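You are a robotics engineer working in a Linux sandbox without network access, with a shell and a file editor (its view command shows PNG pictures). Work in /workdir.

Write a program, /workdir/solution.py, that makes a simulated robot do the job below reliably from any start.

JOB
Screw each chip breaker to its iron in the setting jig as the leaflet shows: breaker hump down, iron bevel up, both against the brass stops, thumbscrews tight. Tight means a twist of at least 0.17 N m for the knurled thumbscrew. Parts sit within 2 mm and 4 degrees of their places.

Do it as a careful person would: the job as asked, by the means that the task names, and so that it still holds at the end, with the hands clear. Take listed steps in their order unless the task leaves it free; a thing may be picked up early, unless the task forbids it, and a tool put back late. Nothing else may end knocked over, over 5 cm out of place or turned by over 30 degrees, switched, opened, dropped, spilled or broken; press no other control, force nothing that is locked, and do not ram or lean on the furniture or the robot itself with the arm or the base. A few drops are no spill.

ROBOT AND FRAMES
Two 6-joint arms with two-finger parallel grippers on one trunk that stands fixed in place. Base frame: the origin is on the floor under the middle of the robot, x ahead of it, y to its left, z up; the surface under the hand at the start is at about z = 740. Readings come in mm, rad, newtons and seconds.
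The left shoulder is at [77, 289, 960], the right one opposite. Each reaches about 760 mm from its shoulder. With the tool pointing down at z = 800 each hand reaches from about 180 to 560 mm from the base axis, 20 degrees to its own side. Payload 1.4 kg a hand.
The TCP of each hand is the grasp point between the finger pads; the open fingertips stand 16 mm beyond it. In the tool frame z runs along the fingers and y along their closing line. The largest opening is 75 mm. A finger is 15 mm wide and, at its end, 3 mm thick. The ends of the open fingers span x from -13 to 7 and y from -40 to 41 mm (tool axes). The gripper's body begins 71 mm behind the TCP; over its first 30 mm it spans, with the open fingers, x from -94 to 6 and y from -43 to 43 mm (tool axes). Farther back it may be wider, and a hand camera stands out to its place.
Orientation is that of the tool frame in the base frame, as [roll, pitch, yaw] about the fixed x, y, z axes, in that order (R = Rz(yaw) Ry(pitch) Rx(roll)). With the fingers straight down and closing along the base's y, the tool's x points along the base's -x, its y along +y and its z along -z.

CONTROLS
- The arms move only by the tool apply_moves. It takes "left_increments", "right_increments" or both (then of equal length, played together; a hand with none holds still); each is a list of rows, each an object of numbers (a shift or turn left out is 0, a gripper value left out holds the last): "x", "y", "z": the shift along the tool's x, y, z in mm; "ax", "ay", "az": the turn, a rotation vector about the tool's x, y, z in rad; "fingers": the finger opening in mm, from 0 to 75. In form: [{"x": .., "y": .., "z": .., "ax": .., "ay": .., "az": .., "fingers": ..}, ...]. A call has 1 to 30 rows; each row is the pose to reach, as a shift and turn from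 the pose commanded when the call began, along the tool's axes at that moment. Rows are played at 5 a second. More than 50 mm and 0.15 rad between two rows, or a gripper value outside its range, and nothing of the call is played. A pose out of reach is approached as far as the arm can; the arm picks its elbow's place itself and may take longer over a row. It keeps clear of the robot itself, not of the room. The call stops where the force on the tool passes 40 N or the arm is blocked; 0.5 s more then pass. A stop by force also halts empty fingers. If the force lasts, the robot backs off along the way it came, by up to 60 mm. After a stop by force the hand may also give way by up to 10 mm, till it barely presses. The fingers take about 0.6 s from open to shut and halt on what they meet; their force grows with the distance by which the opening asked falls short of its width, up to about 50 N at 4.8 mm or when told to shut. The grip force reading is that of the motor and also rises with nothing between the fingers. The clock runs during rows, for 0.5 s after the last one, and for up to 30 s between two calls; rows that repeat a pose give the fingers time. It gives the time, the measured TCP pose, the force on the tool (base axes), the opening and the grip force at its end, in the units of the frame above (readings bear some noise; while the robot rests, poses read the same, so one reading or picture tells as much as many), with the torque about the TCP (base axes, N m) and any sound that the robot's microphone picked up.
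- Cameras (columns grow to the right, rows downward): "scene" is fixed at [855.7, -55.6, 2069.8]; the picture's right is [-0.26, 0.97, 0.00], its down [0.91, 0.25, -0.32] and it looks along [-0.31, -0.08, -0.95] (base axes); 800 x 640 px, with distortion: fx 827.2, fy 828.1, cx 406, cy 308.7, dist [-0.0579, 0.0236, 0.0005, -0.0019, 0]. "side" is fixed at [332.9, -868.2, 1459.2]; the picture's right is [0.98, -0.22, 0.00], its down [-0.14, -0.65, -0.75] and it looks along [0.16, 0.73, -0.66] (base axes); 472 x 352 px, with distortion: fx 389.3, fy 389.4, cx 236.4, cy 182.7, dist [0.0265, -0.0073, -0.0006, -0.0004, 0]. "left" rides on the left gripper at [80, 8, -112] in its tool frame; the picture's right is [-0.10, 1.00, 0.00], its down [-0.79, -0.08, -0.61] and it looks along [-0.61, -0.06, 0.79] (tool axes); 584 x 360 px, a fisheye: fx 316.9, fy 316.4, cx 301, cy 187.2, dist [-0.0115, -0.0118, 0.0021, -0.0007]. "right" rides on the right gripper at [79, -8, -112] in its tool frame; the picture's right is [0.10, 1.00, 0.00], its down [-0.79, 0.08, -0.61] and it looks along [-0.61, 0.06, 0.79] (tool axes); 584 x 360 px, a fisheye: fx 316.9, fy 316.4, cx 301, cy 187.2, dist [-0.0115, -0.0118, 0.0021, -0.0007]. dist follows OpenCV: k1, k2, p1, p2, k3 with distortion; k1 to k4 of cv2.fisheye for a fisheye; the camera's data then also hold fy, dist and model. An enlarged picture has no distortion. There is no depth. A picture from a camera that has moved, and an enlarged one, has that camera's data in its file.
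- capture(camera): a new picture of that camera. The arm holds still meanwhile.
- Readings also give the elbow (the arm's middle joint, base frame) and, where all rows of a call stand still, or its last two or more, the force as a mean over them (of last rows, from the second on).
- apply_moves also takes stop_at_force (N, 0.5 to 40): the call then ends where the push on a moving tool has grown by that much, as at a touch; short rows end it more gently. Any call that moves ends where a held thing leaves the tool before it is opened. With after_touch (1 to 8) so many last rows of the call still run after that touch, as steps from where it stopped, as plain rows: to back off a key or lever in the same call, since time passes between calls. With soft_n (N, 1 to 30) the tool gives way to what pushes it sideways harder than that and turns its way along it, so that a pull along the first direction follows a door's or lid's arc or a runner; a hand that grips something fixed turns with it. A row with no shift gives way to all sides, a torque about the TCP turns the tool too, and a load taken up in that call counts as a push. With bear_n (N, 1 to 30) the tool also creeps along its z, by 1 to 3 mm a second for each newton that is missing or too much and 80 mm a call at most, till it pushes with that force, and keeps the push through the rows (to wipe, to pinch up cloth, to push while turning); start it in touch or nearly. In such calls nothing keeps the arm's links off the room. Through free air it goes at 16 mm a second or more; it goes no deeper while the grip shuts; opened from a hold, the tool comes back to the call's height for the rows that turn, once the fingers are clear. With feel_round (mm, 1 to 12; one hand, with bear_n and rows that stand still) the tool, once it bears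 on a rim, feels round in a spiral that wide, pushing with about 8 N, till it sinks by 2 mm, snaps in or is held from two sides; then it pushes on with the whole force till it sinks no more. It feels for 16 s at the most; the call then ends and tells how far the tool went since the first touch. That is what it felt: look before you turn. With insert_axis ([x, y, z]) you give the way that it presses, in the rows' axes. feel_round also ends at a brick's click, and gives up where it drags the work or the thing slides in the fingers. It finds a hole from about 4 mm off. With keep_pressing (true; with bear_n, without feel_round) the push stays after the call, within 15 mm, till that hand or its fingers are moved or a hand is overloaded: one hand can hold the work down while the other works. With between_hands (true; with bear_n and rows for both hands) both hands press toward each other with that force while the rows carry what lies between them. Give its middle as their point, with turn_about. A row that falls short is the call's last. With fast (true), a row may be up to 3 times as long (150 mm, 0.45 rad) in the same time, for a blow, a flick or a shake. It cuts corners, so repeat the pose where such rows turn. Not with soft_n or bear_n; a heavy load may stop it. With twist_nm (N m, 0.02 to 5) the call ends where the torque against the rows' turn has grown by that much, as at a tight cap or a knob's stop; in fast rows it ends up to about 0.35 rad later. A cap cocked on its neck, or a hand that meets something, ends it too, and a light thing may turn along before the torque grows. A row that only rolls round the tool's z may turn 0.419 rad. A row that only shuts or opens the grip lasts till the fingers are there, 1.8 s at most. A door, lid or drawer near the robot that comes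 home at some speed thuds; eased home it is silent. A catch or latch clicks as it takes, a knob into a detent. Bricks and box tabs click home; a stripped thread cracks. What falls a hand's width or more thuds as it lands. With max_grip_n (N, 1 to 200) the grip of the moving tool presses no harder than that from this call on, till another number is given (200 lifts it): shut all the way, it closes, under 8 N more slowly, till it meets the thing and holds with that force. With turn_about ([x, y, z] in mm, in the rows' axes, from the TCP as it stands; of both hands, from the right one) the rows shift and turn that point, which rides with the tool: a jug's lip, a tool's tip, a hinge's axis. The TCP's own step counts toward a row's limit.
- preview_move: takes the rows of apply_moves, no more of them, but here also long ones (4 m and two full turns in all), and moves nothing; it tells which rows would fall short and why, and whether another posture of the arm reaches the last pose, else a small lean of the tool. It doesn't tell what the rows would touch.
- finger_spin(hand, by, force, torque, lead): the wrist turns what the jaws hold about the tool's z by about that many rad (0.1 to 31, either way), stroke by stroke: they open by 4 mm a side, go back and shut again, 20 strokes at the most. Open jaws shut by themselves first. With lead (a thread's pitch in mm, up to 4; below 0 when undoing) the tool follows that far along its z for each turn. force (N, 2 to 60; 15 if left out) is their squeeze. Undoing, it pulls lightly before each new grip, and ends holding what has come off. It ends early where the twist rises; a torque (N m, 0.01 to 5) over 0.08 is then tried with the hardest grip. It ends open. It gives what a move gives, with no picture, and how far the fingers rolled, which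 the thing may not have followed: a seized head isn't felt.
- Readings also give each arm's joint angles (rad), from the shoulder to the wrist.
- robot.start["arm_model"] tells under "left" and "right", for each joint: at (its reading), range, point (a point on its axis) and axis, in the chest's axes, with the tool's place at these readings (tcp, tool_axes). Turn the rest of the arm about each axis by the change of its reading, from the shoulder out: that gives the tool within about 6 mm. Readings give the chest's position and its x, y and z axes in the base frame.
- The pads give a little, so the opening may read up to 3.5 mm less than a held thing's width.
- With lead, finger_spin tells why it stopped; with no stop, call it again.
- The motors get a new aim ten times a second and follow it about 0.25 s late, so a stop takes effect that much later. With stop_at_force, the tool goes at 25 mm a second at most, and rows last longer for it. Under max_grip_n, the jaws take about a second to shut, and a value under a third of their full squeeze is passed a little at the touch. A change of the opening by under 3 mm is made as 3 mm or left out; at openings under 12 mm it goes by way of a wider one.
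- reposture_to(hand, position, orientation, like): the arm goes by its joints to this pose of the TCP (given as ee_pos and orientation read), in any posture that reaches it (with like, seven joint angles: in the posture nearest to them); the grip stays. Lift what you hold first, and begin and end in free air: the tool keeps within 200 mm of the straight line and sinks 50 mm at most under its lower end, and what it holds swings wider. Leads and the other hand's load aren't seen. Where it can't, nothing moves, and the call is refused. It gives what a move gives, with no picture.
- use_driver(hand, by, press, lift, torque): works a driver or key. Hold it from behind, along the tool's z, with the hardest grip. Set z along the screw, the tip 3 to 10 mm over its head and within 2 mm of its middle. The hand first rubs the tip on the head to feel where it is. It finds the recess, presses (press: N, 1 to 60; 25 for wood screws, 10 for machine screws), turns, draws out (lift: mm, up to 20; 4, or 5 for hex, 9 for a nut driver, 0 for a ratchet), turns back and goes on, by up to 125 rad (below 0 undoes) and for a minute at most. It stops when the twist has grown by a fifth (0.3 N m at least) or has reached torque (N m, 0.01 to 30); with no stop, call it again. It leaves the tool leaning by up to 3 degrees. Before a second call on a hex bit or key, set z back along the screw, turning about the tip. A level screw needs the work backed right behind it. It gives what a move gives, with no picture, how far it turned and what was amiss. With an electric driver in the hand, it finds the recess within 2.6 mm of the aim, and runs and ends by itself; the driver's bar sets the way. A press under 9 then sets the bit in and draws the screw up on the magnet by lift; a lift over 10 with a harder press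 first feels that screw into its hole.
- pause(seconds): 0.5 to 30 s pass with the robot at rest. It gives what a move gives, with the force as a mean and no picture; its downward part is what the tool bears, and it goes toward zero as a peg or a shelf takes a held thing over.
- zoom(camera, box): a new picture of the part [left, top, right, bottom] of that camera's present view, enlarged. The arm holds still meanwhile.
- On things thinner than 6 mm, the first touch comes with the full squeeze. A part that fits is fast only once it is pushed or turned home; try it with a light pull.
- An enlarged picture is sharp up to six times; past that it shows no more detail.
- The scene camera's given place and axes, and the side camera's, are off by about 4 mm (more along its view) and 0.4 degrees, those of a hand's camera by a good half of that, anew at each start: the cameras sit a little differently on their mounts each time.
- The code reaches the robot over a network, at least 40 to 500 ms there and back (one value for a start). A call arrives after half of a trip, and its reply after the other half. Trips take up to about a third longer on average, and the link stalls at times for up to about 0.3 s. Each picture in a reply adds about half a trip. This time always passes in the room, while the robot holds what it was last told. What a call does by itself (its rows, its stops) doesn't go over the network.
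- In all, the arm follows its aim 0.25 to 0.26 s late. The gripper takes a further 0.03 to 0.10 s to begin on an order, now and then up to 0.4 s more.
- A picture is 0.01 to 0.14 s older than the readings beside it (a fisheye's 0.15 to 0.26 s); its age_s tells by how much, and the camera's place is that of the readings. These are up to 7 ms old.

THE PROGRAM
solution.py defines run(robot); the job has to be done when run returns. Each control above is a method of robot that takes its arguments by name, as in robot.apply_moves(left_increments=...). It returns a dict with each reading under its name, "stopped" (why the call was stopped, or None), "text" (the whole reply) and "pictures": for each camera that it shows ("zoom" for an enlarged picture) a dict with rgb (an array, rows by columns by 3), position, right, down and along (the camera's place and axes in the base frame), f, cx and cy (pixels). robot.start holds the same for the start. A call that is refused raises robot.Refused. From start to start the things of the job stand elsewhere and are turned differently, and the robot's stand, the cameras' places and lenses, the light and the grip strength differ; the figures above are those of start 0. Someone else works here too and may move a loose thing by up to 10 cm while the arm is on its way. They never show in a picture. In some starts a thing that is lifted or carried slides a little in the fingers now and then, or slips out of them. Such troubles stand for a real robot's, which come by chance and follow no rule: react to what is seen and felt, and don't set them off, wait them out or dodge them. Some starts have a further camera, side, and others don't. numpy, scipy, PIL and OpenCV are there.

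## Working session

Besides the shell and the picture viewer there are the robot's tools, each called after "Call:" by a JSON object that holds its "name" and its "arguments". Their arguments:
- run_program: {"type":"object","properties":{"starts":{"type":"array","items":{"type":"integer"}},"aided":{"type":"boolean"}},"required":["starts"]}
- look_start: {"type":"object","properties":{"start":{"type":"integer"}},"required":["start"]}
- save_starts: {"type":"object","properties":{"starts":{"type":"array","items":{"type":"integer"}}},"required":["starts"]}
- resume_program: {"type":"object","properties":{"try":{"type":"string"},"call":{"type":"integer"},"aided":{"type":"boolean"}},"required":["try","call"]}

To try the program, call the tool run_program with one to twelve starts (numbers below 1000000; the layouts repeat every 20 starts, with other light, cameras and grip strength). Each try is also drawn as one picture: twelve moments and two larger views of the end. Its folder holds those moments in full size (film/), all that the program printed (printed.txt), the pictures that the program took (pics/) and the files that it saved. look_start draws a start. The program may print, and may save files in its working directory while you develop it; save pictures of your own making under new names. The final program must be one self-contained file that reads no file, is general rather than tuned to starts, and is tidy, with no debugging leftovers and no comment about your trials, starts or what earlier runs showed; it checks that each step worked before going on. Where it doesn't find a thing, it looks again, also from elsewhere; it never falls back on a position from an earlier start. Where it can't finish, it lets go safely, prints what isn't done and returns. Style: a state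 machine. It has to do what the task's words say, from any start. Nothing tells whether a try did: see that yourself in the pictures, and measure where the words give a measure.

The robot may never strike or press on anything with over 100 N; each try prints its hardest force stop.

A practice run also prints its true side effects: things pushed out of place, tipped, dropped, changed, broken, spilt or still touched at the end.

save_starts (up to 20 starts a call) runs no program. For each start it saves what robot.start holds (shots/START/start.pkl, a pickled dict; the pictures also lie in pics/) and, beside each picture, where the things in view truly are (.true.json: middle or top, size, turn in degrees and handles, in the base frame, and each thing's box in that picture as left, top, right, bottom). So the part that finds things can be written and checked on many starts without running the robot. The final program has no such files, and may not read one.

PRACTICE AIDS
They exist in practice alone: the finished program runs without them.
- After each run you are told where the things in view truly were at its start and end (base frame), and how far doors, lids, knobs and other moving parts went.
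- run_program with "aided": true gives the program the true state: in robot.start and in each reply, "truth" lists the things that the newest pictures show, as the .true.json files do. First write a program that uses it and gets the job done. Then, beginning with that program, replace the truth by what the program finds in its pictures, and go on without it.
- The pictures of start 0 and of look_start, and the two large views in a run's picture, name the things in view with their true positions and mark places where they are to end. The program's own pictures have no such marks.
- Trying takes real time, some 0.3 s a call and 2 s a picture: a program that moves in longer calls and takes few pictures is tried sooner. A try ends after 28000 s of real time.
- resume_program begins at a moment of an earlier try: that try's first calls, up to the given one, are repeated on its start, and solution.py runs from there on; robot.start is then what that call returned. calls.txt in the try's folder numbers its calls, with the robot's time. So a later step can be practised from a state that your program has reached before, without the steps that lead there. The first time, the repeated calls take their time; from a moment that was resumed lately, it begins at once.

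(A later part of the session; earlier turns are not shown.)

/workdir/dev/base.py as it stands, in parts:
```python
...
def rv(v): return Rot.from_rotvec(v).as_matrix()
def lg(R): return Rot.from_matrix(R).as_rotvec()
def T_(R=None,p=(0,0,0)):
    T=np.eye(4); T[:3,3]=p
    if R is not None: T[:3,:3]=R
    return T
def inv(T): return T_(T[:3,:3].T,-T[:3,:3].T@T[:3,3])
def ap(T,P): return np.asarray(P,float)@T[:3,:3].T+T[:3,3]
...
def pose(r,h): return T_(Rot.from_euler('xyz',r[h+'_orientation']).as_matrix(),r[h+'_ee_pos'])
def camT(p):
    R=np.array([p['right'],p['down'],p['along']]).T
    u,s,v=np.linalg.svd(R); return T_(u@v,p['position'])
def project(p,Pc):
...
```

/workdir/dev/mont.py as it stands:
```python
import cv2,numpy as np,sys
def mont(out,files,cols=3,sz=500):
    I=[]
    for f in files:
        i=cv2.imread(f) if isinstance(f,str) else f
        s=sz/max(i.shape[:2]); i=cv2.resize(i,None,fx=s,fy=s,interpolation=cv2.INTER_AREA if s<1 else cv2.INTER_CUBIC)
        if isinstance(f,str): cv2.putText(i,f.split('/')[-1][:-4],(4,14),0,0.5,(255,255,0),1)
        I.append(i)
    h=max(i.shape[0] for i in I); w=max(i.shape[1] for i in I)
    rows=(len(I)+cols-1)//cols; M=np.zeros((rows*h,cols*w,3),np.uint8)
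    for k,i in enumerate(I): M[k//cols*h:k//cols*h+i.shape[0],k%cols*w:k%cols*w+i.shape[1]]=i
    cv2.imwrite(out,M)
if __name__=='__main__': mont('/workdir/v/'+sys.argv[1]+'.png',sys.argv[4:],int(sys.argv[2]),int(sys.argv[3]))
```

View /workdir/v/a.png

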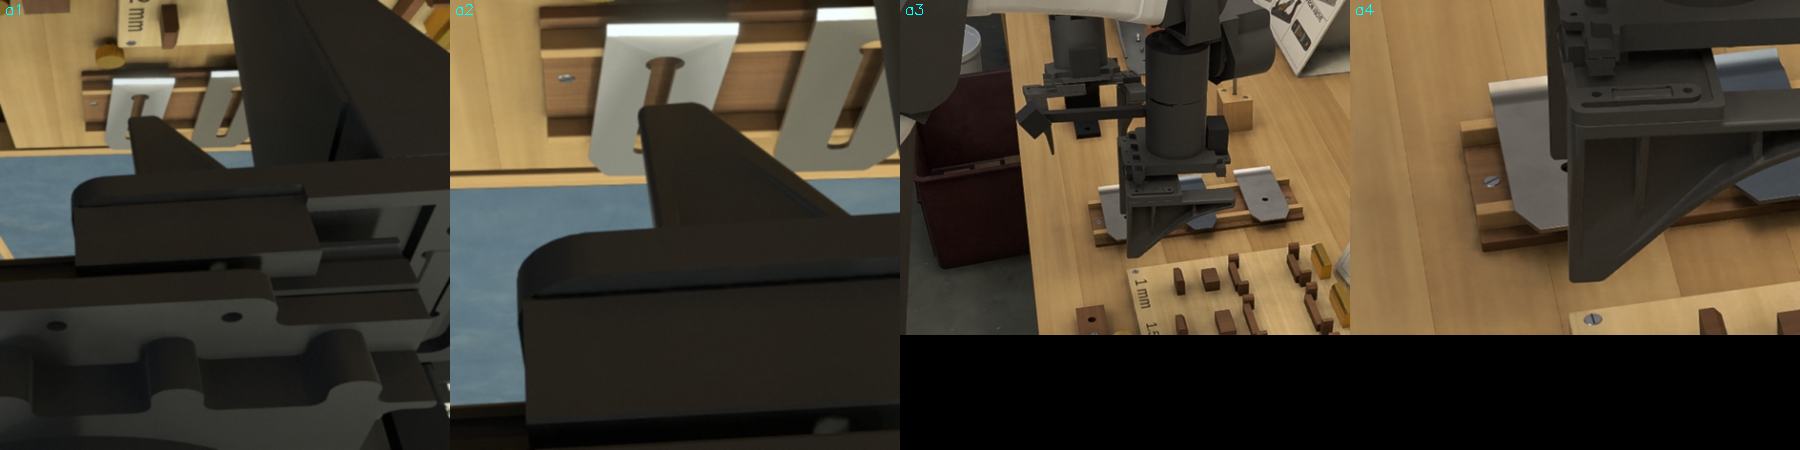

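View /workdir/v/b.png

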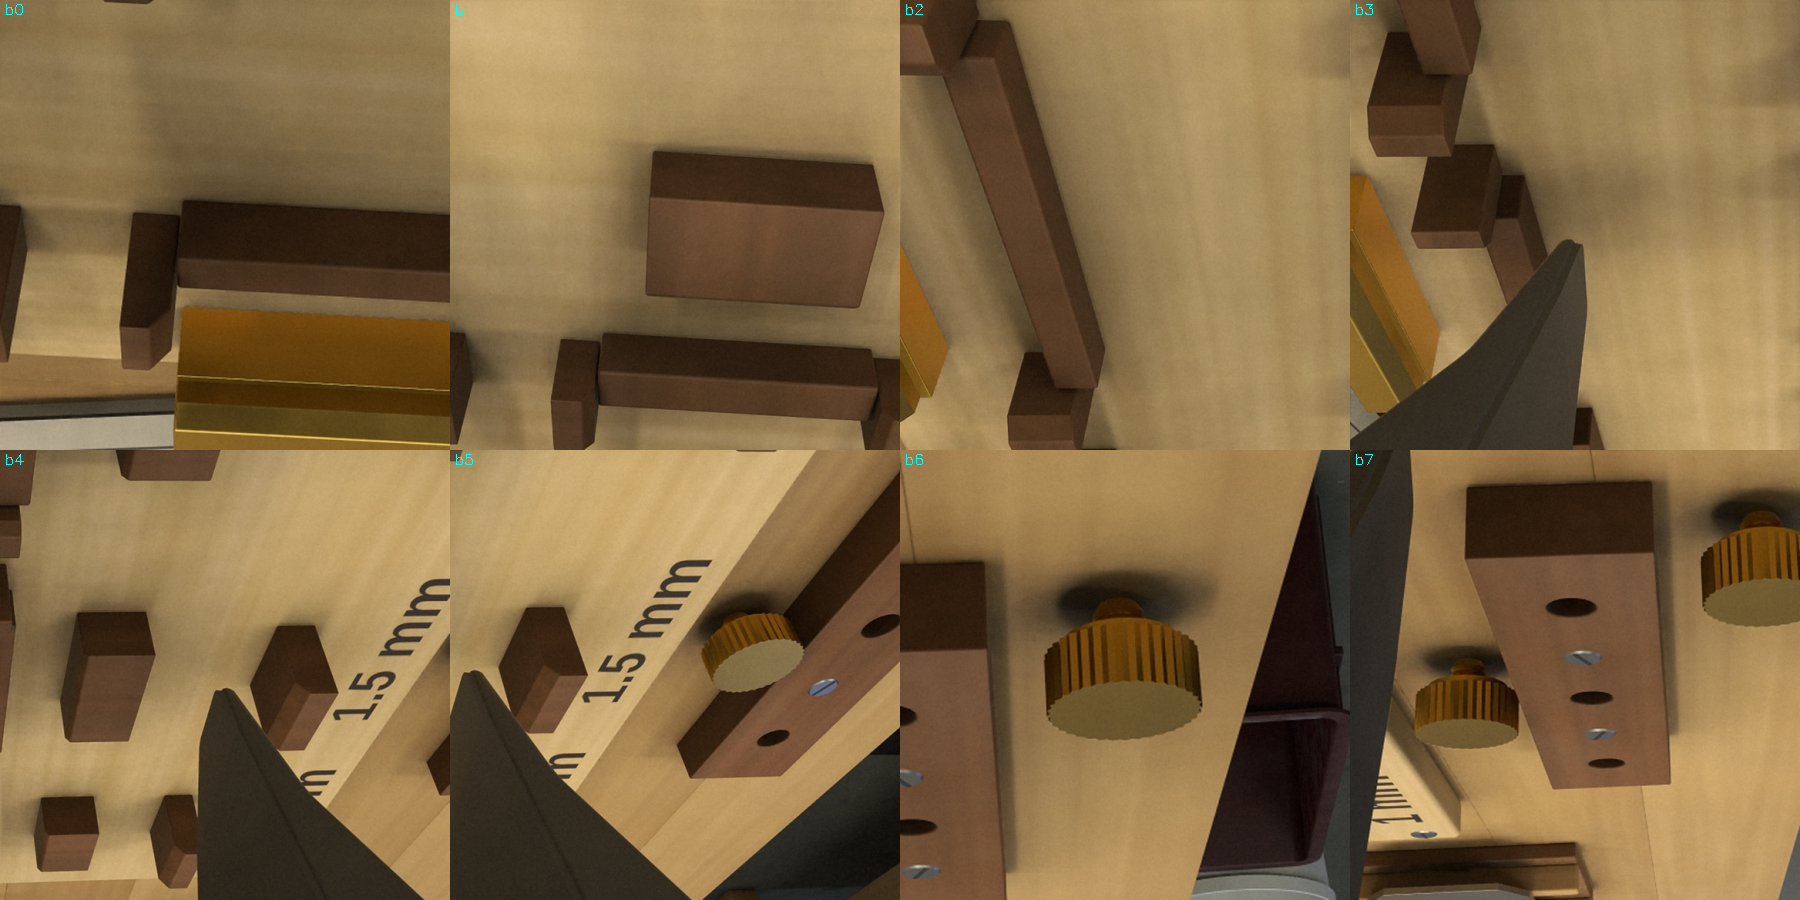

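```bash
cd /workdir/dev; cat > kin.py <<'E'
from base import *
class Kin:
    def __init__(s,start,h):
        m=start['arm_model'][h]; c=np.array(start['chest position']); k=[0,1,3,4,5,6]
        s.at=np.array(m['at'])[k]; s.rng=np.array(m['range'])[k]; s.pt=np.array(m['point'])[k]+c; s.ax=np.array(m['axis'])[k]
        s.ax/=np.linalg.norm(s.ax,axis=1)[:,None]
        u,_,v=np.linalg.svd(np.array(m['tool_axes']).T); s.T0=T_(u@v,np.array(m['tcp'])+c)
    def fk(s,q,full=False):
        T=np.eye(4); A=[];P=[]
        for i in range(6):
            A.append(T[:3,:3]@s.ax[i]); P.append(ap(T,s.pt[i]))
            R=cv2.Rodrigues(s.ax[i]*(q[i]-s.at[i]))[0]; T=T@T_(R,s.pt[i]-R@s.pt[i])
        T=T@s.T0
        return (T,np.array(A),np.array(P)) if full else T
def ik(T,side):
    R=T[...,:3,:3]; z=R[...,2]; x=R[...,0]
    W=T[...,:3,3]-44*x-166.5*z-np.array([60,300*side,960])
    az=np.arctan2(W[...,1],W[...,0]); e=np.stack([np.cos(az),np.sin(az),0*az],-1); n=np.stack([-np.sin(az),np.cos(az),0*az],-1)
    pitch=np.arctan2((z*e).sum(-1),-z[...,2])
    sw=np.arcsin(np.clip((z*n).sum(-1),-1,1))
    r=np.hypot(W[...,0],W[...,1])-20-73.8*np.sin(pitch); h=W[...,2]+73.8*np.cos(pitch)
    D=np.hypot(r,h); a,b=264.,252.3
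    el=np.arccos(np.clip((D*D-a*a-b*b)/(2*a*b),-1,1))
    q2=np.arctan2(r,h)-np.arctan2(b*np.sin(el),a+b*np.cos(el))
    a6=e*np.cos(pitch)[...,None]+np.array([0,0,1.])*np.sin(pitch)[...,None]
    roll=np.arctan2((a6*R[...,1]).sum(-1),-(a6*x).sum(-1))
    return az,q2,el,np.pi-pitch-q2-el,sw,roll,D
if __name__=='__main__':
    st=pickle.load(open('/workdir/shots/0/start.pkl','rb'))
    for h,sd in(('left',1),('right',-1)):
        K=Kin(st,h)
        for q in ([.5,.3,1.5,1.3,1.57,.5],[.2,.9,.9,.6,1.2,-1],[-.3,1.1,.3,.6,1.9,1.7]):
            print(h,q,np.round(ik(K.fk(q),sd),3))
    L=pickle.load(open('/workdir/runs/005_start0/log.pkl','rb'))
    for e in L[7:25:2]:
        K=Kin(st,'right'); q=np.array(e['r']['right_joint angles'])[[0,1,3,4,5,6]]; D=inv(pose(e['r'],'right'))@K.fk(q); print(D[:3,3].round(2),np.degrees(lg(D[:3,:3])).round(2), np.round(ik(pose(e['r'],'right'),-1)[-1]))
E
python3 kin.py
```

```text
left [0.5, 0.3, 1.5, 1.3, 1.57, 0.5] [-5.00000e-01  3.00000e-01  1.26000e+00  1.54000e+00 -1.00000e-03
 -5.00000e-01  4.17208e+02]
left [0.2, 0.9, 0.9, 0.6, 1.2, -1] [-2.00000e-01  9.00000e-01  6.61000e-01  8.39000e-01 -3.71000e-01
  1.00000e+00  4.88381e+02]
left [-0.3, 1.1, 0.3, 0.6, 1.9, 1.7] [ 3.00000e-01  1.09800e+00  6.50000e-02  8.38000e-01  3.29000e-01
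 -1.70000e+00  5.16027e+02]
right [0.5, 0.3, 1.5, 1.3, 1.57, 0.5] [5.00000e-01 2.99000e-01 1.26000e+00 1.54000e+00 1.00000e-03 5.00000e-01
 4.17193e+02]
right [0.2, 0.9, 0.9, 0.6, 1.2, -1] [ 2.00000e-01  8.99000e-01  6.61000e-01  8.40000e-01  3.71000e-01
 -1.00000e+00  4.88362e+02]
right [-0.3, 1.1, 0.3, 0.6, 1.9, 1.7] [-3.00000e-01  1.09700e+00  6.50000e-02  8.37000e-01 -3.29000e-01
  1.70000e+00  5.16025e+02]
[ 0.24 -0.83  0.15] [0.15 0.05 0.1 ] 515.0
[-0.06 -0.05 -0.34] [ 0.01 -0.01  0.04] 487.0
[-0.01 -0.5  -0.24] [ 0.03 -0.02  0.12] 408.0
[-0.32 -0.38  0.42] [0.05 0.01 0.03] 442.0
[0.   0.45 0.22] [-0.13 -0.02 -0.02] 470.0
[-0.15 -0.05 -0.51] [ 0.03 -0.06  0.04] 438.0
[-0.13  0.24  0.13] [-0.08 -0.07 -0.08] 379.0
[ 0.07 -0.36  0.04] [ 0.01 -0.05  0.04] 432.0
[0.17 0.19 0.49] [ 0.01  0.16 -0.14] 436.0
```

```bash
cd /workdir/dev; cat > geo.py <<'E'
from base import *
from scipy.ndimage import map_coordinates, gaussian_filter
from scipy.optimize import least_squares
LIGHT,DARK,BRASS,TABLE,RAIL=1,2,3,0,4
def prism(poly,axis,a,b,mat):
    poly=np.array(poly,float); n=len(poly)
    V=np.concatenate([np.insert(poly,axis,a,1),np.insert(poly,axis,b,1)])
    F=[list(range(n)),list(range(n,2*n))]+[[i,(i+1)%n,(i+1)%n+n,i+n] for i in range(n)]
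    c=V.mean(0); N=[]
    for f in F:
        m=np.cross(V[f[1]]-V[f[0]],V[f[2]]-V[f[1]]); m/=np.linalg.norm(m)
        if m@(V[f[0]]-c)<0: m=-m
        N.append(np.r_[m,m@V[f[0]]])
    E=[(i,(i+1)%n,0,2+i) for i in range(n)]+[(i+n,(i+1)%n+n,1,2+i) for i in range(n)]+[(i,i+n,2+(i-1)%n,2+i) for i in range(n)]
    return dict(V=V,N=np.array(N),E=np.array(E),mat=mat)
def box(x0,x1,y0,y1,z0,z1,mat): return prism([(x0,y0),(x1,y0),(x1,y1),(x0,y1)],2,z0,z1,mat)
P0=dict(pz=10,px0=-219,px1=22,py0=-137,py1=124,yn=80,yw=-88,b1=-26.5,b2=-98.5,bw=8,bz=22,pw=12,pt=7.5,gap=.5,ph=31,pc=3,pch=5,
 kx0=-137,kx1=-121,kz=24,kn=12.5,km=17.5,kw=20.5,tn=-161,tm=-173,tw=-183,tl=11,th=31,tc=4,tch=5,ty=12,
 sx1=13,sz=31,sx0=1.5,hx0=-284,hx1=-252,hy0=-79,hy1=69,hz=16,
 ry=240,rb0=-44,rb1=44,r1=33,r2=-32.5,rw=8,rx0=-248,rx1=22,rz=6,rt=16,rrx0=-248,rrx1=22,
 iy=-270,ib0=-51,ib1=71,i1=56,i2=-43)
WID=dict(n=41,m=51,w=57)
def station(p):
    S=[box(p['px0'],p['px1'],p['py0'],p['py1'],0,p['pz'],LIGHT)]; z=p['pz']
    for k,y in(('n',p['yn']),('m',0),('w',p['yw'])):
        h=WID[k]/2
        for x in(p['b1'],p['b2']):
            S.append(box(x-p['bw']/2,x+p['bw']/2,y-h,y+h,z,p['bz'],DARK))
            for s in(1,-1):
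                a=h+p['gap']; b=a+p['pt']
                S.append(prism([(y+s*a,z),(y+s*b,z),(y+s*b,p['ph']),(y+s*(a+p['pc']),p['ph']),(y+s*a,p['ph']-p['pch'])],0,x+p.get('po',2)-p['pw']/2,x+p.get('po',2)+p['pw']/2,DARK))
        S.append(box(p['kx0'],p['kx1'],y-p['k'+k],y+p['k'+k],z,p['kz'],DARK))
        t=p['t'+k]
        S.append(prism([(t,z),(t-p['tl'],z),(t-p['tl'],p['th']),(t-p['tc'],p['th']),(t,p['th']-p['tch'])],1,y-p['ty'],y+p['ty'],DARK))
        S.append(box(0,p['sx1'],y-h,y+h,z,p.get('s1z',24),BRASS))
        S.append(prism([(p['sx0']+(dict(n=-.5,m=0,w=.5)[k]),p.get('s1z',24)),(p['sx1'],p.get('s1z',24)),(p['sx1'],p['sz']),(p['sx0']+p.get('sc',3)+(dict(n=-.5,m=0,w=.5)[k]),p['sz'])],1,y-h,y+h,BRASS))
    S.append(box(p['hx0'],p['hx1'],p['hy0'],p['hy1'],0,p['hz'],DARK))
    for c,a,b,r in((p['ry'],p['rb0'],p['rb1'],(p['r1'],p['r2'])),(p['iy'],p['ib0'],p['ib1'],(p['i1'],p['i2']))):
        S.append(box(p['rx0'],p['rx1'],c+a,c+b,0,p['rz'],DARK))
        for y in r: S.append(box(p['rrx0'],p['rrx1'],c+y-p['rw']/2,c+y+p['rw']/2,p['rz'],p['rt'],RAIL))
    return S
def cast(S,o,D):
    t=np.full(len(D),np.inf); m=np.full(len(D),-1)
    for k,s in enumerate(S):
        N=s['N']; den=D@N[:,:3].T; num=N[:,3]-N[:,:3]@o
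        with np.errstate(divide='ignore',invalid='ignore'): u=num/den
        a=np.where(den<0,u,-np.inf).max(1); b=np.where(den>0,u,np.inf).min(1)
        hit=(a<b)&(a>0)&(a<t); t[hit]=a[hit]; m[hit]=k
    return t,m
def gripper(w):
    G=[box(-110,10,-60,60,-140,-66,9),box(-110,12,-110,110,-140,-71,9)]
    for s in(1,-1):
        a=w/2-3
        G.append(prism([(s*a,20),(s*(a+9),20),(s*(a+18),-10),(s*(a+45),-60),(s*(a+45),-80),(s*a,-80)],0,-18,11,9))
        G.append(prism([(11,20),(-10,20),(-55,-35),(-100,-55),(-100,-80),(11,-80)],1,s*a,s*(a+12),9))
    return G
def moved(S,T):
    out=[]
    for s in S:
        n=s['N'][:,:3]@T[:3,:3].T; out.append(dict(s,V=ap(T,s['V']),N=np.c_[n,s['N'][:,3]+n@T[:3,3]]))
    return out
def samples(S,occ,p,T,step=2.,crease=False):
    o=T[:3,3]; Ti=inv(T); rows=[]
    for k,s in enumerate(S):
        front=s['N'][:,:3]@o-s['N'][:,3]>0
        for i,j,fa,fb in s['E']:
            sil=front[fa]!=front[fb]
            if not(sil or (crease and front[fa])): continue
            L=np.linalg.norm(s['V'][j]-s['V'][i]); n=max(1,int((L-1.5)/step))
            out=s['N'][fa,:3]+s['N'][fb,:3]
            for a in (np.arange(n)+.5)/n: rows.append((k,i,j,(.75+a*(L-1.5))/L,sil,*out))
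    r=np.array(rows); k,i,j=r[:,:3].astype(int).T; a=r[:,3]
    A=np.array([S[x]['V'][y] for x,y in zip(k,i)]); B=np.array([S[x]['V'][y] for x,y in zip(k,j)])
    X=A+(B-A)*a[:,None]; D=(B-A)/np.linalg.norm(B-A,axis=1)[:,None]
    n=np.cross(D,X-o); n/=np.linalg.norm(n,axis=1)[:,None]; n*=np.sign((n*r[:,5:]).sum(1))[:,None]
    Pc=ap(Ti,X); uv=project(p,Pc); H,W=p['rgb'].shape[:2]
    ok=(Pc[:,2]>10)&(uv[:,0]>8)&(uv[:,0]<W-8)&(uv[:,1]>8)&(uv[:,1]<H-8)
    A=S+occ; mats=np.array([s['mat'] for s in A]+[TABLE])
    t,m=cast(A,o,X+n*.05-o); ok&=t>1-.6/np.linalg.norm(X-o,axis=1)
    sc=np.linalg.norm(X-o,axis=1)[:,None]/p['f']*3
    _,m1=cast(A,o,X+n*sc-o); _,m2=cast(A,o,X-n*sc-o); _,m3=cast(A,o,X+n*sc*.2-o)
    ok&=(m2==k)&(mats[m1]==mats[m3])
    return dict(k=k[ok],i=i[ok],j=j[ok],a=a[ok],X=X[ok],D=D[ok],n=n[ok],own=mats[k[ok]],back=mats[m1[ok]],sil=r[ok,4]>0)
def normals(p,T,X,D,n):
    Ti=inv(T); u=project(p,ap(Ti,X)); t=project(p,ap(Ti,X+D*.1))-u; t/=np.linalg.norm(t,axis=1)[:,None]
    m=np.c_[-t[:,1],t[:,0]]; m*=np.sign(((project(p,ap(Ti,X+n*.1))-u)*m).sum(1))[:,None]
    return u,t,m
def profiles(img,u,t,m,L):
    s=np.arange(-L-2,L+2.01,.5); out=0
    for b in(-1,0,1):
        q=(u[:,None]+m[:,None]*s[None,:,None]+b*t[:,None]).astype(np.float32)
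        out=out+cv2.remap(img,q[...,0],q[...,1],cv2.INTER_LINEAR,borderMode=cv2.BORDER_REPLICATE)
    return s,out/3
def peak(s,g,L,sig=None):
    w=np.abs(s)<=L; gg=np.where(w,g,-1)*(1 if sig is None else np.exp(-.5*(s/sig)**2))
    loc=(g>=np.roll(g,1,1))&(g>=np.roll(g,-1,1)); k=np.where(loc,gg,-1).argmax(1); k=np.clip(k,2,len(s)-3); r=np.arange(len(g))
    a,b,c=g[r,k-2],g[r,k],g[r,k+2]
    return s[k]+np.clip((a-c)/(2*(a-2*b+c)-1e-9),-1,1),np.where(loc[r,k],b,0)
def measure(p,T,sm,L):
    img=cv2.GaussianBlur(p['rgb'].astype(np.float32),(0,0),.7)
    u,t,m=normals(p,T,sm['X'],sm['D'],sm['n']); s,pr=profiles(img,u,t,m,L)
    G=np.roll(pr,-2,1)-np.roll(pr,2,1); y=G.sum(2)/3
    pol=np.where((sm['own']==DARK)&np.isin(sm['back'],(LIGHT,TABLE,RAIL)),1,np.where((sm['own']==RAIL)&(sm['back']==DARK),-1,0))
    g=np.where(pol[:,None]!=0,y*pol[:,None],np.linalg.norm(G,axis=2)/1.7)
    d,v=peak(s,g,L,L)
    return u+m*d[:,None],m,v,pol
def draw(p,T,sm,sc=1):
    im=cv2.resize(p['rgb'][...,::-1],None,fx=sc,fy=sc,interpolation=cv2.INTER_CUBIC)
    for u,s in zip((project(p,ap(inv(T),sm['X']))+.5)*sc-.5,sm['sil']): cv2.circle(im,(int(round(u[0]*16)),int(round(u[1]*16))),14,(0,255,0) if s else (255,255,0),-1,cv2.LINE_AA,4)
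    return im
def bump(T,x): return T@T_(rv(x[3:6]),x[:3])
def refine(S,occ,p,T,Ls=(8,5,3,2),step=2.,prior=(10,.1)):
    T0=T
    for L in Ls:
        sm=samples(S,occ,p,T,step); q,m,v,pol=measure(p,T,sm,L); ok=(pol!=0)&(v>6)
        X=sm['X'][ok]; q=q[ok]; m=m[ok]
        def f(x):
            Tn=bump(T,x); return ((project(p,ap(inv(Tn),X))-q)*m).sum(1)
        r=least_squares(f,np.zeros(6),loss='cauchy',f_scale=L/4,x_scale=[1,1,1,.005,.005,.005]); T=bump(T,r.x)
    return T,(np.abs(r.fun)<1).sum(),(pol!=0).sum(),np.median(np.abs(r.fun))
def coarse(S,occ,p,T,ang=.12,top=6):
    sm=samples(S,occ,p,T,4.); ok=(sm['own']==DARK)&np.isin(sm['back'],(LIGHT,TABLE)); X,D,n=sm['X'][ok],sm['D'][ok],sm['n'][ok]
    u,t,m=normals(p,T,X,D,n); st=3/317 if p['f']<2000 else 1.5/1300
    g=np.log(cv2.GaussianBlur(p['rgb'].astype(np.float32).sum(2),(0,0),st*p['f']*.8)+20); gx=cv2.Sobel(g,-1,1,0); gy=cv2.Sobel(g,-1,0,1)
    a=np.arange(-ang,ang+1e-6,st); Pc=ap(inv(T),X); res=[]; c=Pc.mean(0)
    A=np.stack(np.meshgrid(a,a,[0]),-1).reshape(-1,3); Rs=Rot.from_rotvec(A).as_matrix()
    for roll in np.radians([-4,-2,0,2,4]):
      for dz in(-12,0,12):
        M=T_(rv(c/np.linalg.norm(c)*roll),c/np.linalg.norm(c)*dz)
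        uv=project(p,np.einsum('aij,nj->ani',Rs,ap(M,Pc))).astype(np.float32)
        sc=cv2.remap(gx,uv[...,0],uv[...,1],cv2.INTER_LINEAR)*m[:,0]+cv2.remap(gy,uv[...,0],uv[...,1],cv2.INTER_LINEAR)*m[:,1]
        sc=np.clip(sc,-.5,.5).mean(1); k=sc.argmax(); res.append((sc[k],T@inv(T_(Rs[k])@M)))
    res.sort(key=lambda x:-x[0]); return res[:top]
E
cat > ba0.py <<'E'
from geo import *
from mont import mont
L=pickle.load(open('/workdir/runs/005_start0/log.pkl','rb'))+pickle.load(open('/workdir/runs/006_start0/log.pkl','rb'))
W=T_(None,[623,-130,740]); S=station(P0); V={}; ims=[]
for e in L:
    n=e['name']
    if not(n[0]=='s' or n[0] in 'rl' and n[1].isdigit()): continue
    p=e['pic']; T=inv(W)@camT(p); occ=[] if n[0]=='s' else moved(gripper(75),inv(W)@pose(e['r'],e['cam']))
    if n[0]=='s':
        T=T_(None,[-3,-9.5,0])@T; Tn,a,b,c=refine(S,occ,p,T,(12,8,5,3))
    else:
        best=None
        for sc,Tc in coarse(S,occ,p,T,top=2):
            r=refine(S,moved(occ,Tc@inv(T)),p,Tc,(6,4,3,2))
            if best is None or r[1]>best[1]: best=r
        Tn,a,b,c=best
    D=Tn@inv(T); V[n]=Tn
    tool=inv(W)@pose(e['r'],e['cam']) if n[0]!='s' else np.eye(4)
    print(n,a,b,round(c,2),((D@tool)[:3,3]-tool[:3,3]).round(1),np.degrees(lg(D[:3,:3])).round(2))
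    ims.append(draw(p,Tn,samples(S,moved(occ,D),p,Tn,2,True)))
pickle.dump(V,open('V0.pkl','wb'))
mont('/workdir/v/a.png',[ims[i] for i in(0,1,2,7,9,10)],3,600)
E
time python3 ba0.py
```

```text
s0 330 583 0.31 [-0.8 -0.3  0.5] [-0.46 -0.21 -0.23]
s1 357 589 0.38 [-1.2 -0.4 -1.6] [-0.47  0.1  -0.22]
s2 205 455 0.62 [-0.3  0.   4.5] [ 0.53 -1.18 -0.31]
s3 252 445 0.23 [-2.1 -0.5 -4.1] [-0.58 -1.08 -0.18]
s4 157 261 0.42 [-3.7 -0.7  3. ] [-1.24 -3.93 -0.02]
s5 432 1195 0.78 [ 0.8  2.  12.3] [ 4.03  1.16 -0.45]
s6 391 1179 0.76 [ 2.1 -0.8 17.3] [-0.56 -2.07 -0.56]
r0 248 923 0.82 [ 18.4 -13.6 -12.8] [-5.43  5.49 -4.89]
r1 187 1311 1.26 [ 11.3 -10.6  -7.9] [-4.82 -6.11 -4.04]
r2 556 1156 0.59 [-6.5 -5.3 -7.2] [ 0.2  3.5 -2.7]
r3 454 926 0.62 [ -3.9 -10.9  -5.1] [-1.11  3.5  -3.15]
r4 486 1023 0.6 [ -3.8 -12.4  -2.8] [-1.47  3.83 -2.84]
r5 521 914 0.68 [ -4.1 -13.8  -4.9] [-1.16  2.54 -2.63]
r6 214 774 0.45 [ -7.3 -11.1   5.9] [-2.28  4.52 -2.01]
r7 316 953 0.61 [-14.7   3.4  -8.3] [ 1.3   1.16 -3.45]
r8 591 1178 0.6 [-2.6  8.7 -8.8] [ 1.83  2.59 -2.34]
l0 754 1636 0.7 [-7.2  6.   3.5] [1.05 0.2  1.54]
l1 128 594 0.14 [ -3.2 -18.7   7.7] [3.43 1.59 1.36]
l2 251 1342 0.93 [-12.4   8.7 -20.4] [-4.51 -0.94  3.75]
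real	0m19.073s
user	0m18.483s
sys	0m0.909s
```

View /workdir/v/a.png

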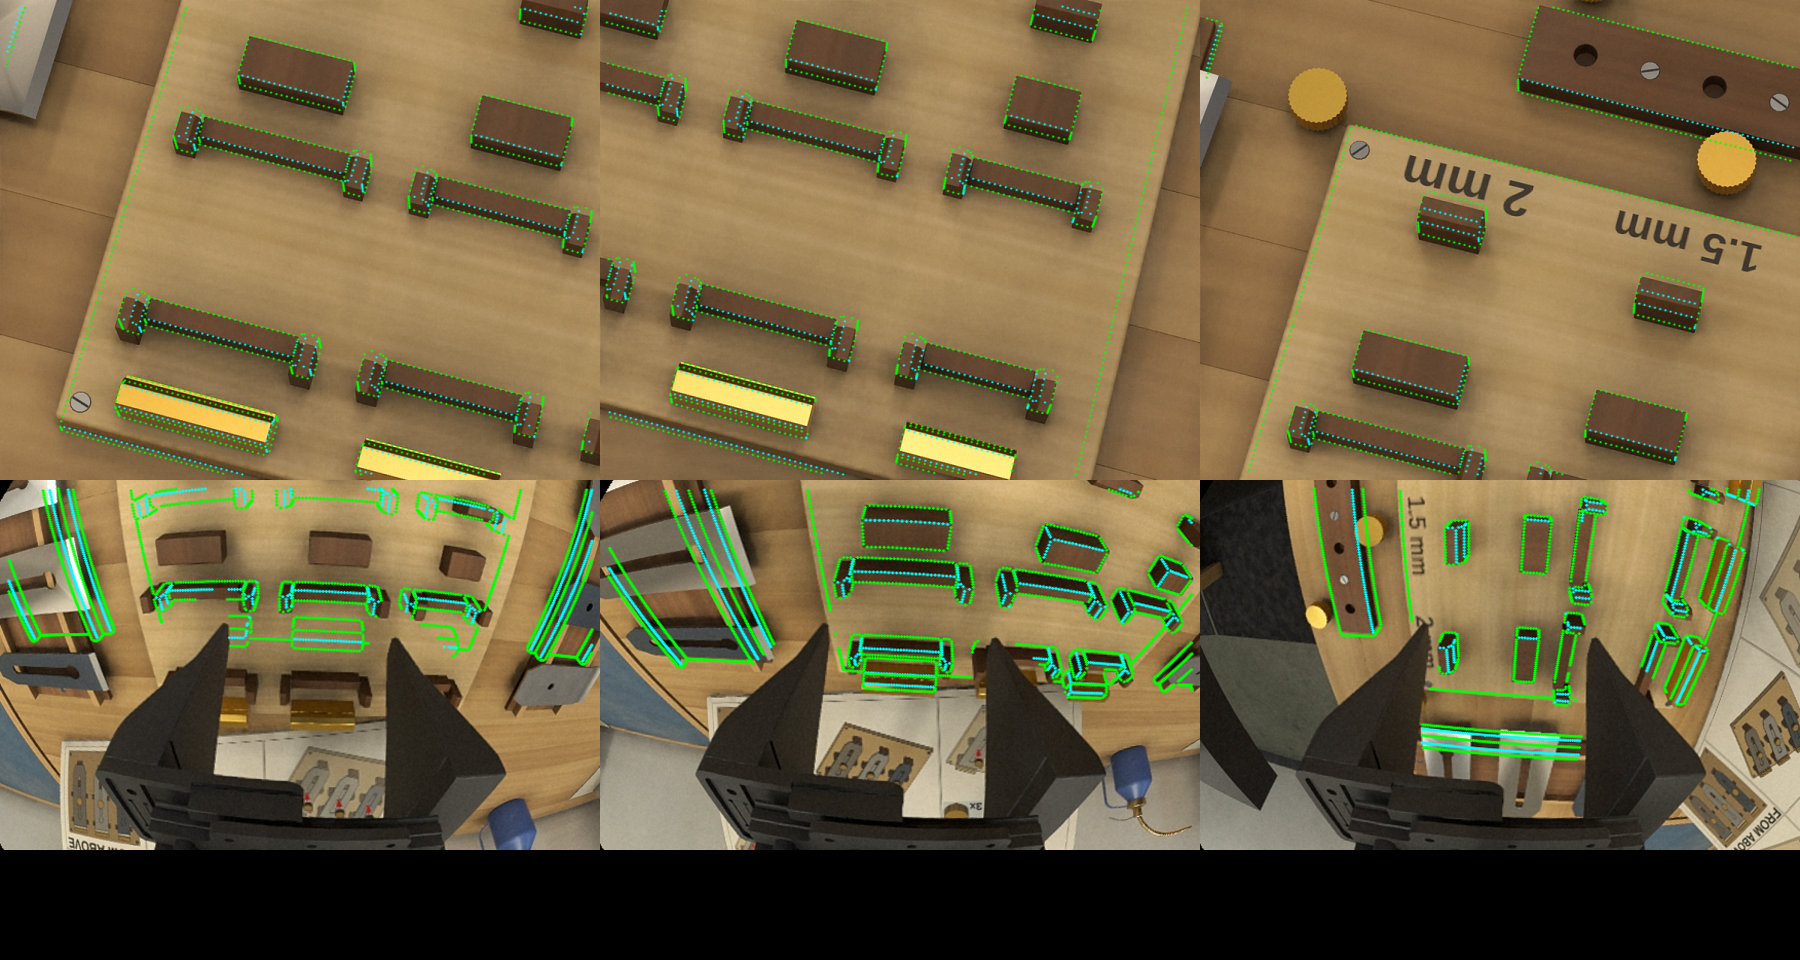

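```bash
cd /workdir/dev; cat > ba1.py <<'E'
from geo import *
from mont import mont
L=pickle.load(open('/workdir/runs/005_start0/log.pkl','rb'))+pickle.load(open('/workdir/runs/006_start0/log.pkl','rb'))
W=T_(None,[623,-130,740]); P=dict(P0,po=5,s1z=24,sc=3,py0=-139,py1=127)
views=[];poses={}
def parts_occ():
    o=[]
    for x,y,l,w in((510,110,118,41),(600,110,118,51),(420,110,118,57),(600,-400,160,41),(423,-404,172,60),(510,-400,182,57)):
        o.append(box(x-623-w/2-2,x-623+w/2+2,y+130-l/2-2,y+130+l/2+2,16,19,8))
    for x,y in((319,-194),(384,-123),(399,-283)): o.append(box(x-623-13,x-623+13,y+130-13,y+130+13,0,18,8))
    return o
PO=parts_occ()
for e in L:
    n=e['name']
    if n[0]=='s': key='s'
    elif n[0]=='r' and n[1]!='f': key='r'+n[-1]
    elif n in('b0','b1'): key='b0'
    elif n in('b2','b3','b4','b5'): key='b2'
    elif n in('b6','b7','b8','b9'): key='b6'
    else: continue
    p=e['pic']; T=inv(W)@camT(p); g=None
    if key=='s': T=T_(None,[-3,-9.5,0])@T
    else:
        tool=inv(W)@pose(e['r'],e['cam']); g=inv(T)@tool
        az=e['r']['right_joint angles'][0]
        t2=T_(rv(np.radians(Rz(az)@[0,3.4,-2.8]))@tool[:3,:3],tool[:3,3]+Rz(az)@[-7,-10,-5]); T=t2@inv(g)
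    poses.setdefault(key,T); views.append((n,key,p,g))
def occ(v,T): return PO+([] if v[3] is None else moved(gripper(75),T@v[3]))
S=station(P)
for v in views:
    if v[0] in('s0','b1','b4','b7') or v[0][0]=='r' and v[0][1]!='z':
        T=poses[v[1]]
        if v[0][0]=='r':
            T=coarse(S,occ(v,T),v[2],T,ang=.06,top=1)[0][1]; r=refine(S,occ(v,T),v[2],T,(6,4,3,2))
        elif v[0]=='s0': continue
        else: r=refine(S,occ(v,T),v[2],T,(60,40,20,10,5))
        poses[v[1]]=r[0]; print(v[0],r[1:])
keys=list(poses); names=list(P)
for it,Lr in enumerate((2.5,2.5,2,1.5,1,1,.7,.7)):
    S=station(P); D=[]
    for v in views:
        if v[0][0]=='r' and v[0][1]!='z' and it>5 and v[0] not in('r6','r7','r8'): continue
        T=poses[v[1]]; p=v[2]; sm=samples(S,occ(v,T),p,T,1.5,it>2)
        pm=p['f']/np.linalg.norm(sm['X']-T[:3,3],axis=1).mean()
        q,m,val,pol=measure(p,T,sm,max(2,round(Lr*pm))); ok=(val>4)&(sm['back']<8)&((pol!=0)|(it>1))
        D.append((v,{k:a[ok] for k,a in sm.items()},q[ok],m[ok],pm))
    def res(Pv,ps):
        S=station(dict(zip(names,Pv))); VV=np.zeros((len(S),12,3))
        for k,s in enumerate(S): VV[k,:len(s['V'])]=s['V']
        out=[]
        for v,sm,q,m,pm in D:
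            X=VV[sm['k'],sm['i']]*(1-sm['a'][:,None])+VV[sm['k'],sm['j']]*sm['a'][:,None]
            out.append(((project(v[2],ap(inv(ps[v[1]]),X))-q)*m).sum(1)/pm)
        return np.concatenate(out)
    for inner in range(4):
        Pv=np.array([P[k] for k in names],float); r0=res(Pv,poses); J=[]
        for i in range(len(Pv)):
            a=Pv.copy(); a[i]+=.01; J.append((res(a,poses)-r0)/.01)
        for k in keys:
            for i in range(6):
                x=np.zeros(6); x[i]=.01 if i<3 else 1e-5; J.append((res(Pv,dict(poses,**{k:bump(poses[k],x)}))-r0)/x[i])
        J=np.array(J).T; w=1/(1+(r0/(Lr/5))**2); H=J.T@(J*w[:,None]); lam=np.r_[np.full(len(Pv),.05),np.tile([.02]*3+[200]*3,len(keys))]
        lam[len(Pv)+2]=50
        dx=-np.linalg.solve(H+np.diag(lam),J.T@(w*r0))
        P=dict(zip(names,Pv+dx[:len(Pv)]))
        for i,k in enumerate(keys): poses[k]=bump(poses[k],dx[len(Pv)+6*i:][:6])
    print(it,len(r0),np.median(np.abs(r0)).round(3))
print({k:round(float(v),2) for k,v in P.items()})
pickle.dump((P,poses,views),open('ba.pkl','wb'))
S=station(P); ims={v[0]:draw(v[2],poses[v[1]],samples(S,occ(v,poses[v[1]]),v[2],poses[v[1]],1.5,True)) for v in views}
mont('/workdir/v/a.png',[ims[i] for i in('b0','b3','b4','b7','rz0','rz7')],3,584)
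for k in keys:
    v=[v for v in views if v[1]==k][0]; Dd=poses[k]@inv(inv(W)@camT(v[2])); t=poses[k]@v[3] if v[3] is not None else np.eye(4)
    print(k,(t[:3,3]-(inv(Dd)@t)[:3,3]).round(1),np.degrees(lg(Dd[:3,:3])).round(2))
E
time python3 ba1.py
```

```text
r0 (np.int64(158), np.int64(551), np.float64(0.6778028845759382))
r1 (np.int64(109), np.int64(697), np.float64(1.034378634559025))
r2 (np.int64(483), np.int64(805), np.float64(0.5934253713866163))
r3 (np.int64(426), np.int64(763), np.float64(0.4687967909982821))
r4 (np.int64(461), np.int64(788), np.float64(0.48784588357102193))
r5 (np.int64(491), np.int64(779), np.float64(0.5167240711620475))
r6 (np.int64(312), np.int64(445), np.float64(0.4142008249282738))
r7 (np.int64(227), np.int64(523), np.float64(0.6189093174185181))
r8 (np.int64(534), np.int64(783), np.float64(0.5140927275184493))
b1 (np.int64(99), np.int64(146), np.float64(0.6102251853907116))
b4 (np.int64(104), np.int64(196), np.float64(0.6841504378057641))
b7 (np.int64(163), np.int64(221), np.float64(0.2568382222488126))
0 17613 0.261
1 17887 0.18
2 24332 0.201
3 33302 0.208
4 32639 0.189
5 32597 0.187
6 22316 0.125
7 22387 0.122
{'pz': 11.02, 'px0': -219.8, 'px1': 22.26, 'py0': -139.54, 'py1': 129.27, 'yn': 79.97, 'yw': -88.07, 'b1': -26.27, 'b2': -98.31, 'bw': 7.75, 'bz': 22.88, 'pw': 11.77, 'pt': 7.52, 'gap': 0.47, 'ph': 29.03, 'pc': 2.0, 'pch': 2.38, 'kx0': -136.19, 'kx1': -119.0, 'kz': 25.58, 'kn': 12.52, 'km': 17.46, 'kw': 20.47, 'tn': -159.86, 'tm': -171.39, 'tw': -181.08, 'tl': 9.81, 'th': 33.83, 'tc': 2.7, 'tch': 4.31, 'ty': 11.99, 'sx1': 14.83, 'sz': 30.04, 'sx0': 2.49, 'hx0': -286.32, 'hx1': -254.43, 'hy0': -80.16, 'hy1': 70.14, 'hz': 13.62, 'ry': 237.92, 'rb0': -45.34, 'rb1': 43.85, 'r1': 32.64, 'r2': -32.72, 'rw': 6.63, 'rx0': -250.62, 'rx1':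 19.79, 'rz': 5.4, 'rt': 14.85, 'rrx0': -250.26, 'rrx1': 17.91, 'iy': -271.84, 'ib0': -50.45, 'ib1': 68.85, 'i1': 56.77, 'i2': -44.0, 'po': 4.01, 's1z': 23.64, 'sc': -0.81}
s [ -4.1 -10.1  -1.4] [-0.41  0.49 -0.25]
r0 [ 25.2 -12.9 -11.9] [-6.35  8.44 -4.67]
r1 [ 10.7 -15.1 -15.4] [-2.37  5.79 -7.93]
r2 [-3.4 -5.9 -8.6] [ 0.54  5.   -2.62]
r3 [ -0.6 -10.9  -5. ] [-1.11  4.62 -3.03]
r4 [ -2.3 -13.4  -2.1] [-1.99  4.15 -3.08]
r5 [ -0.7 -12.8  -1. ] [-2.03  4.37 -2.98]
r6 [-0.1 -9.7  0.2] [-1.88  4.31 -2.73]
r7 [ -2.7 -15.9  -1.3] [ 2.63  6.19 -2.45]
r8 [-1.6  6.  -2.1] [ 1.79  4.64 -2.72]
b0 [-6.4 -9.2 -6.2] [-0.6   0.39 -2.78]
b2 [-6.2 -6.4 -4.4] [-1.    5.57 -2.69]
b6 [-4.5 -4.6  1.5] [ 0.51  5.23 -2.77]
real	1m38.903s
user	1m41.491s
sys	0m0.864s
```

View /workdir/v/a.png

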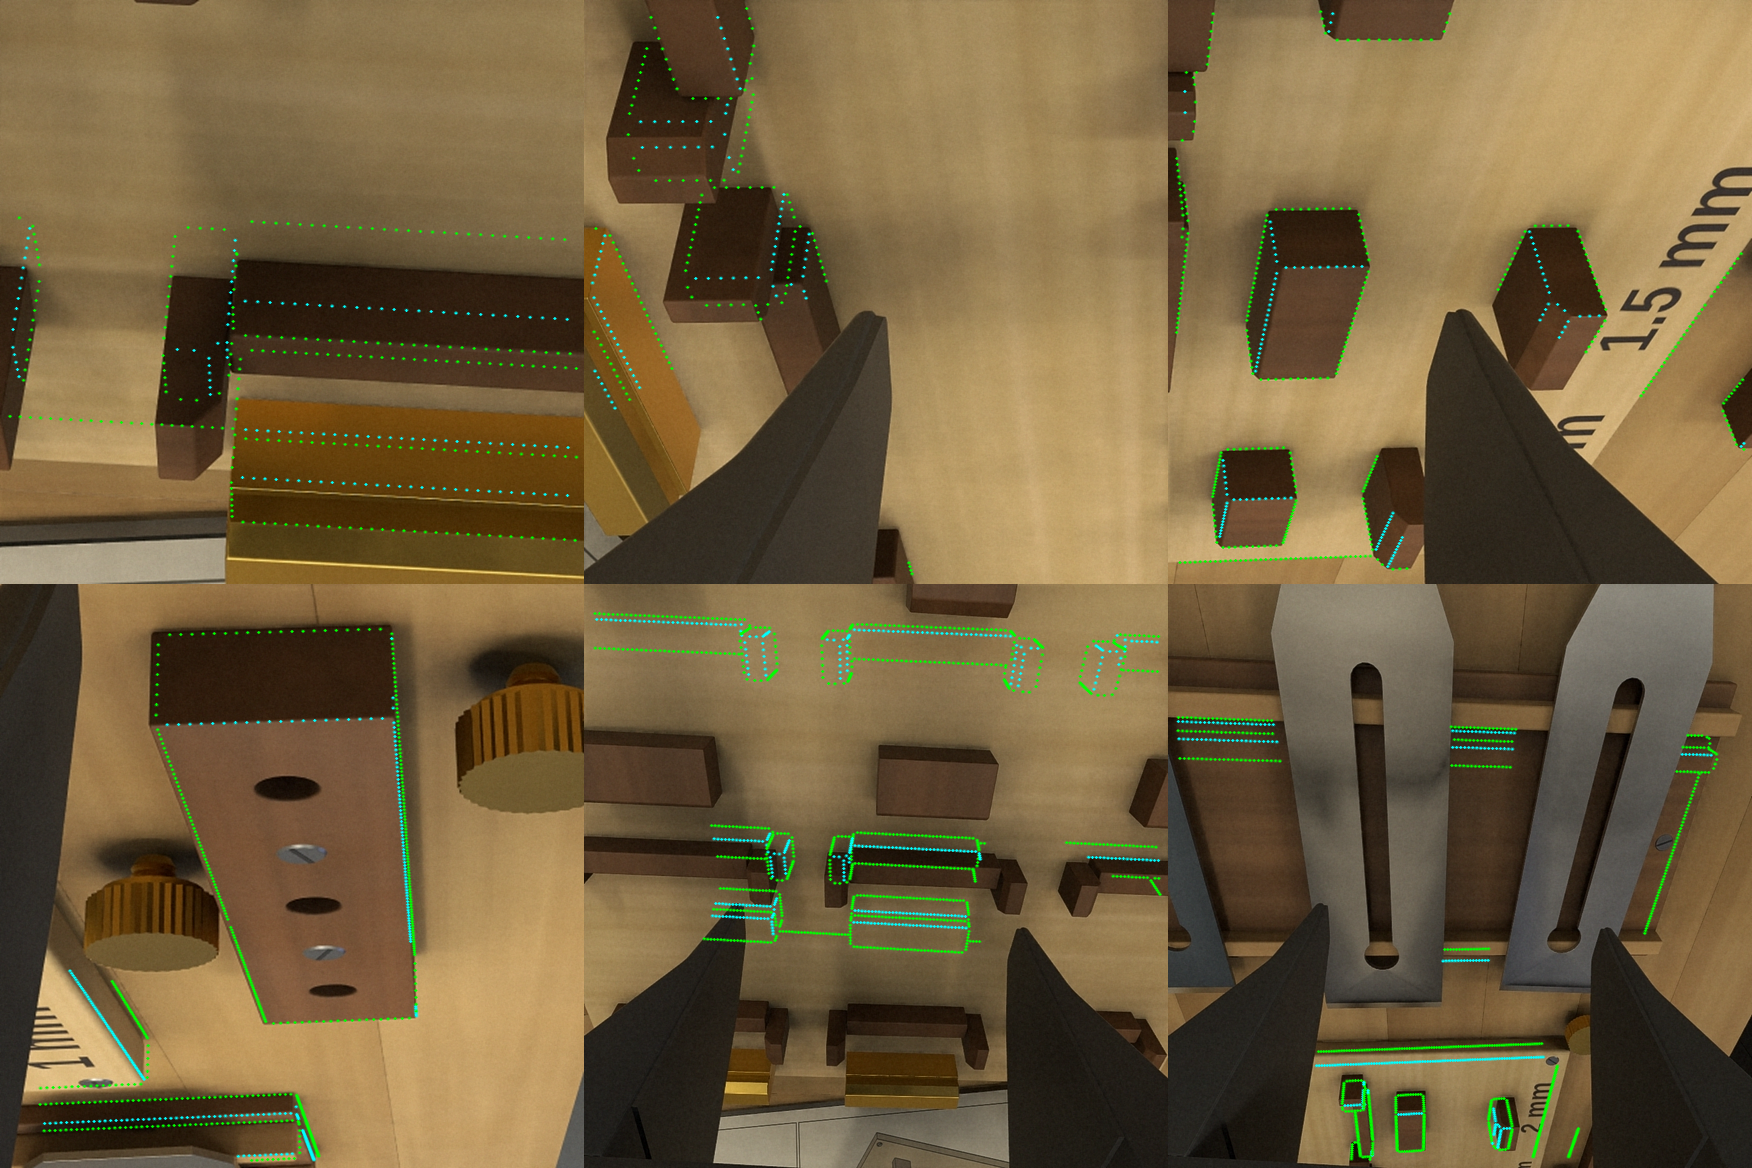

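```bash
cd /workdir/dev; cat > t1.py <<'E'
from geo import *
from mont import mont
L=pickle.load(open('/workdir/runs/005_start0/log.pkl','rb'))
P,_,_=pickle.load(open('ba.pkl','rb')); P.update(po=6,ph=32,pc=3,pch=5); S=station(P)
W=T_(None,[623,-130,740]); ims=[]
for e in L:
    if e['name'] in('r0','r1','r7'):
        p=e['pic']; T=inv(W)@camT(p);tool=inv(W)@pose(e['r'],e['cam']); g=inv(T)@tool
        print(g.round(2)[:3,3],p['age_s'])
        az=e['r']['right_joint angles'][0]
        t2=T_(rv(np.radians(Rz(az)@[0,4.6,-2.8]))@tool[:3,:3],tool[:3,3]+Rz(az)@[-5,-10,-5]); T=t2@inv(g)
        ims.append(draw(p,T,samples(S,moved(gripper(75),T@g),p,T,2)))
mont('/workdir/v/a.png',ims,3,584)
E
python3 t1.py
```

```text
[ -2.9  -13.62 130.05] 0.238
[ -0.74  -5.31 137.6 ] 0.21
[  0.    -5.55 135.67] 0.208
```

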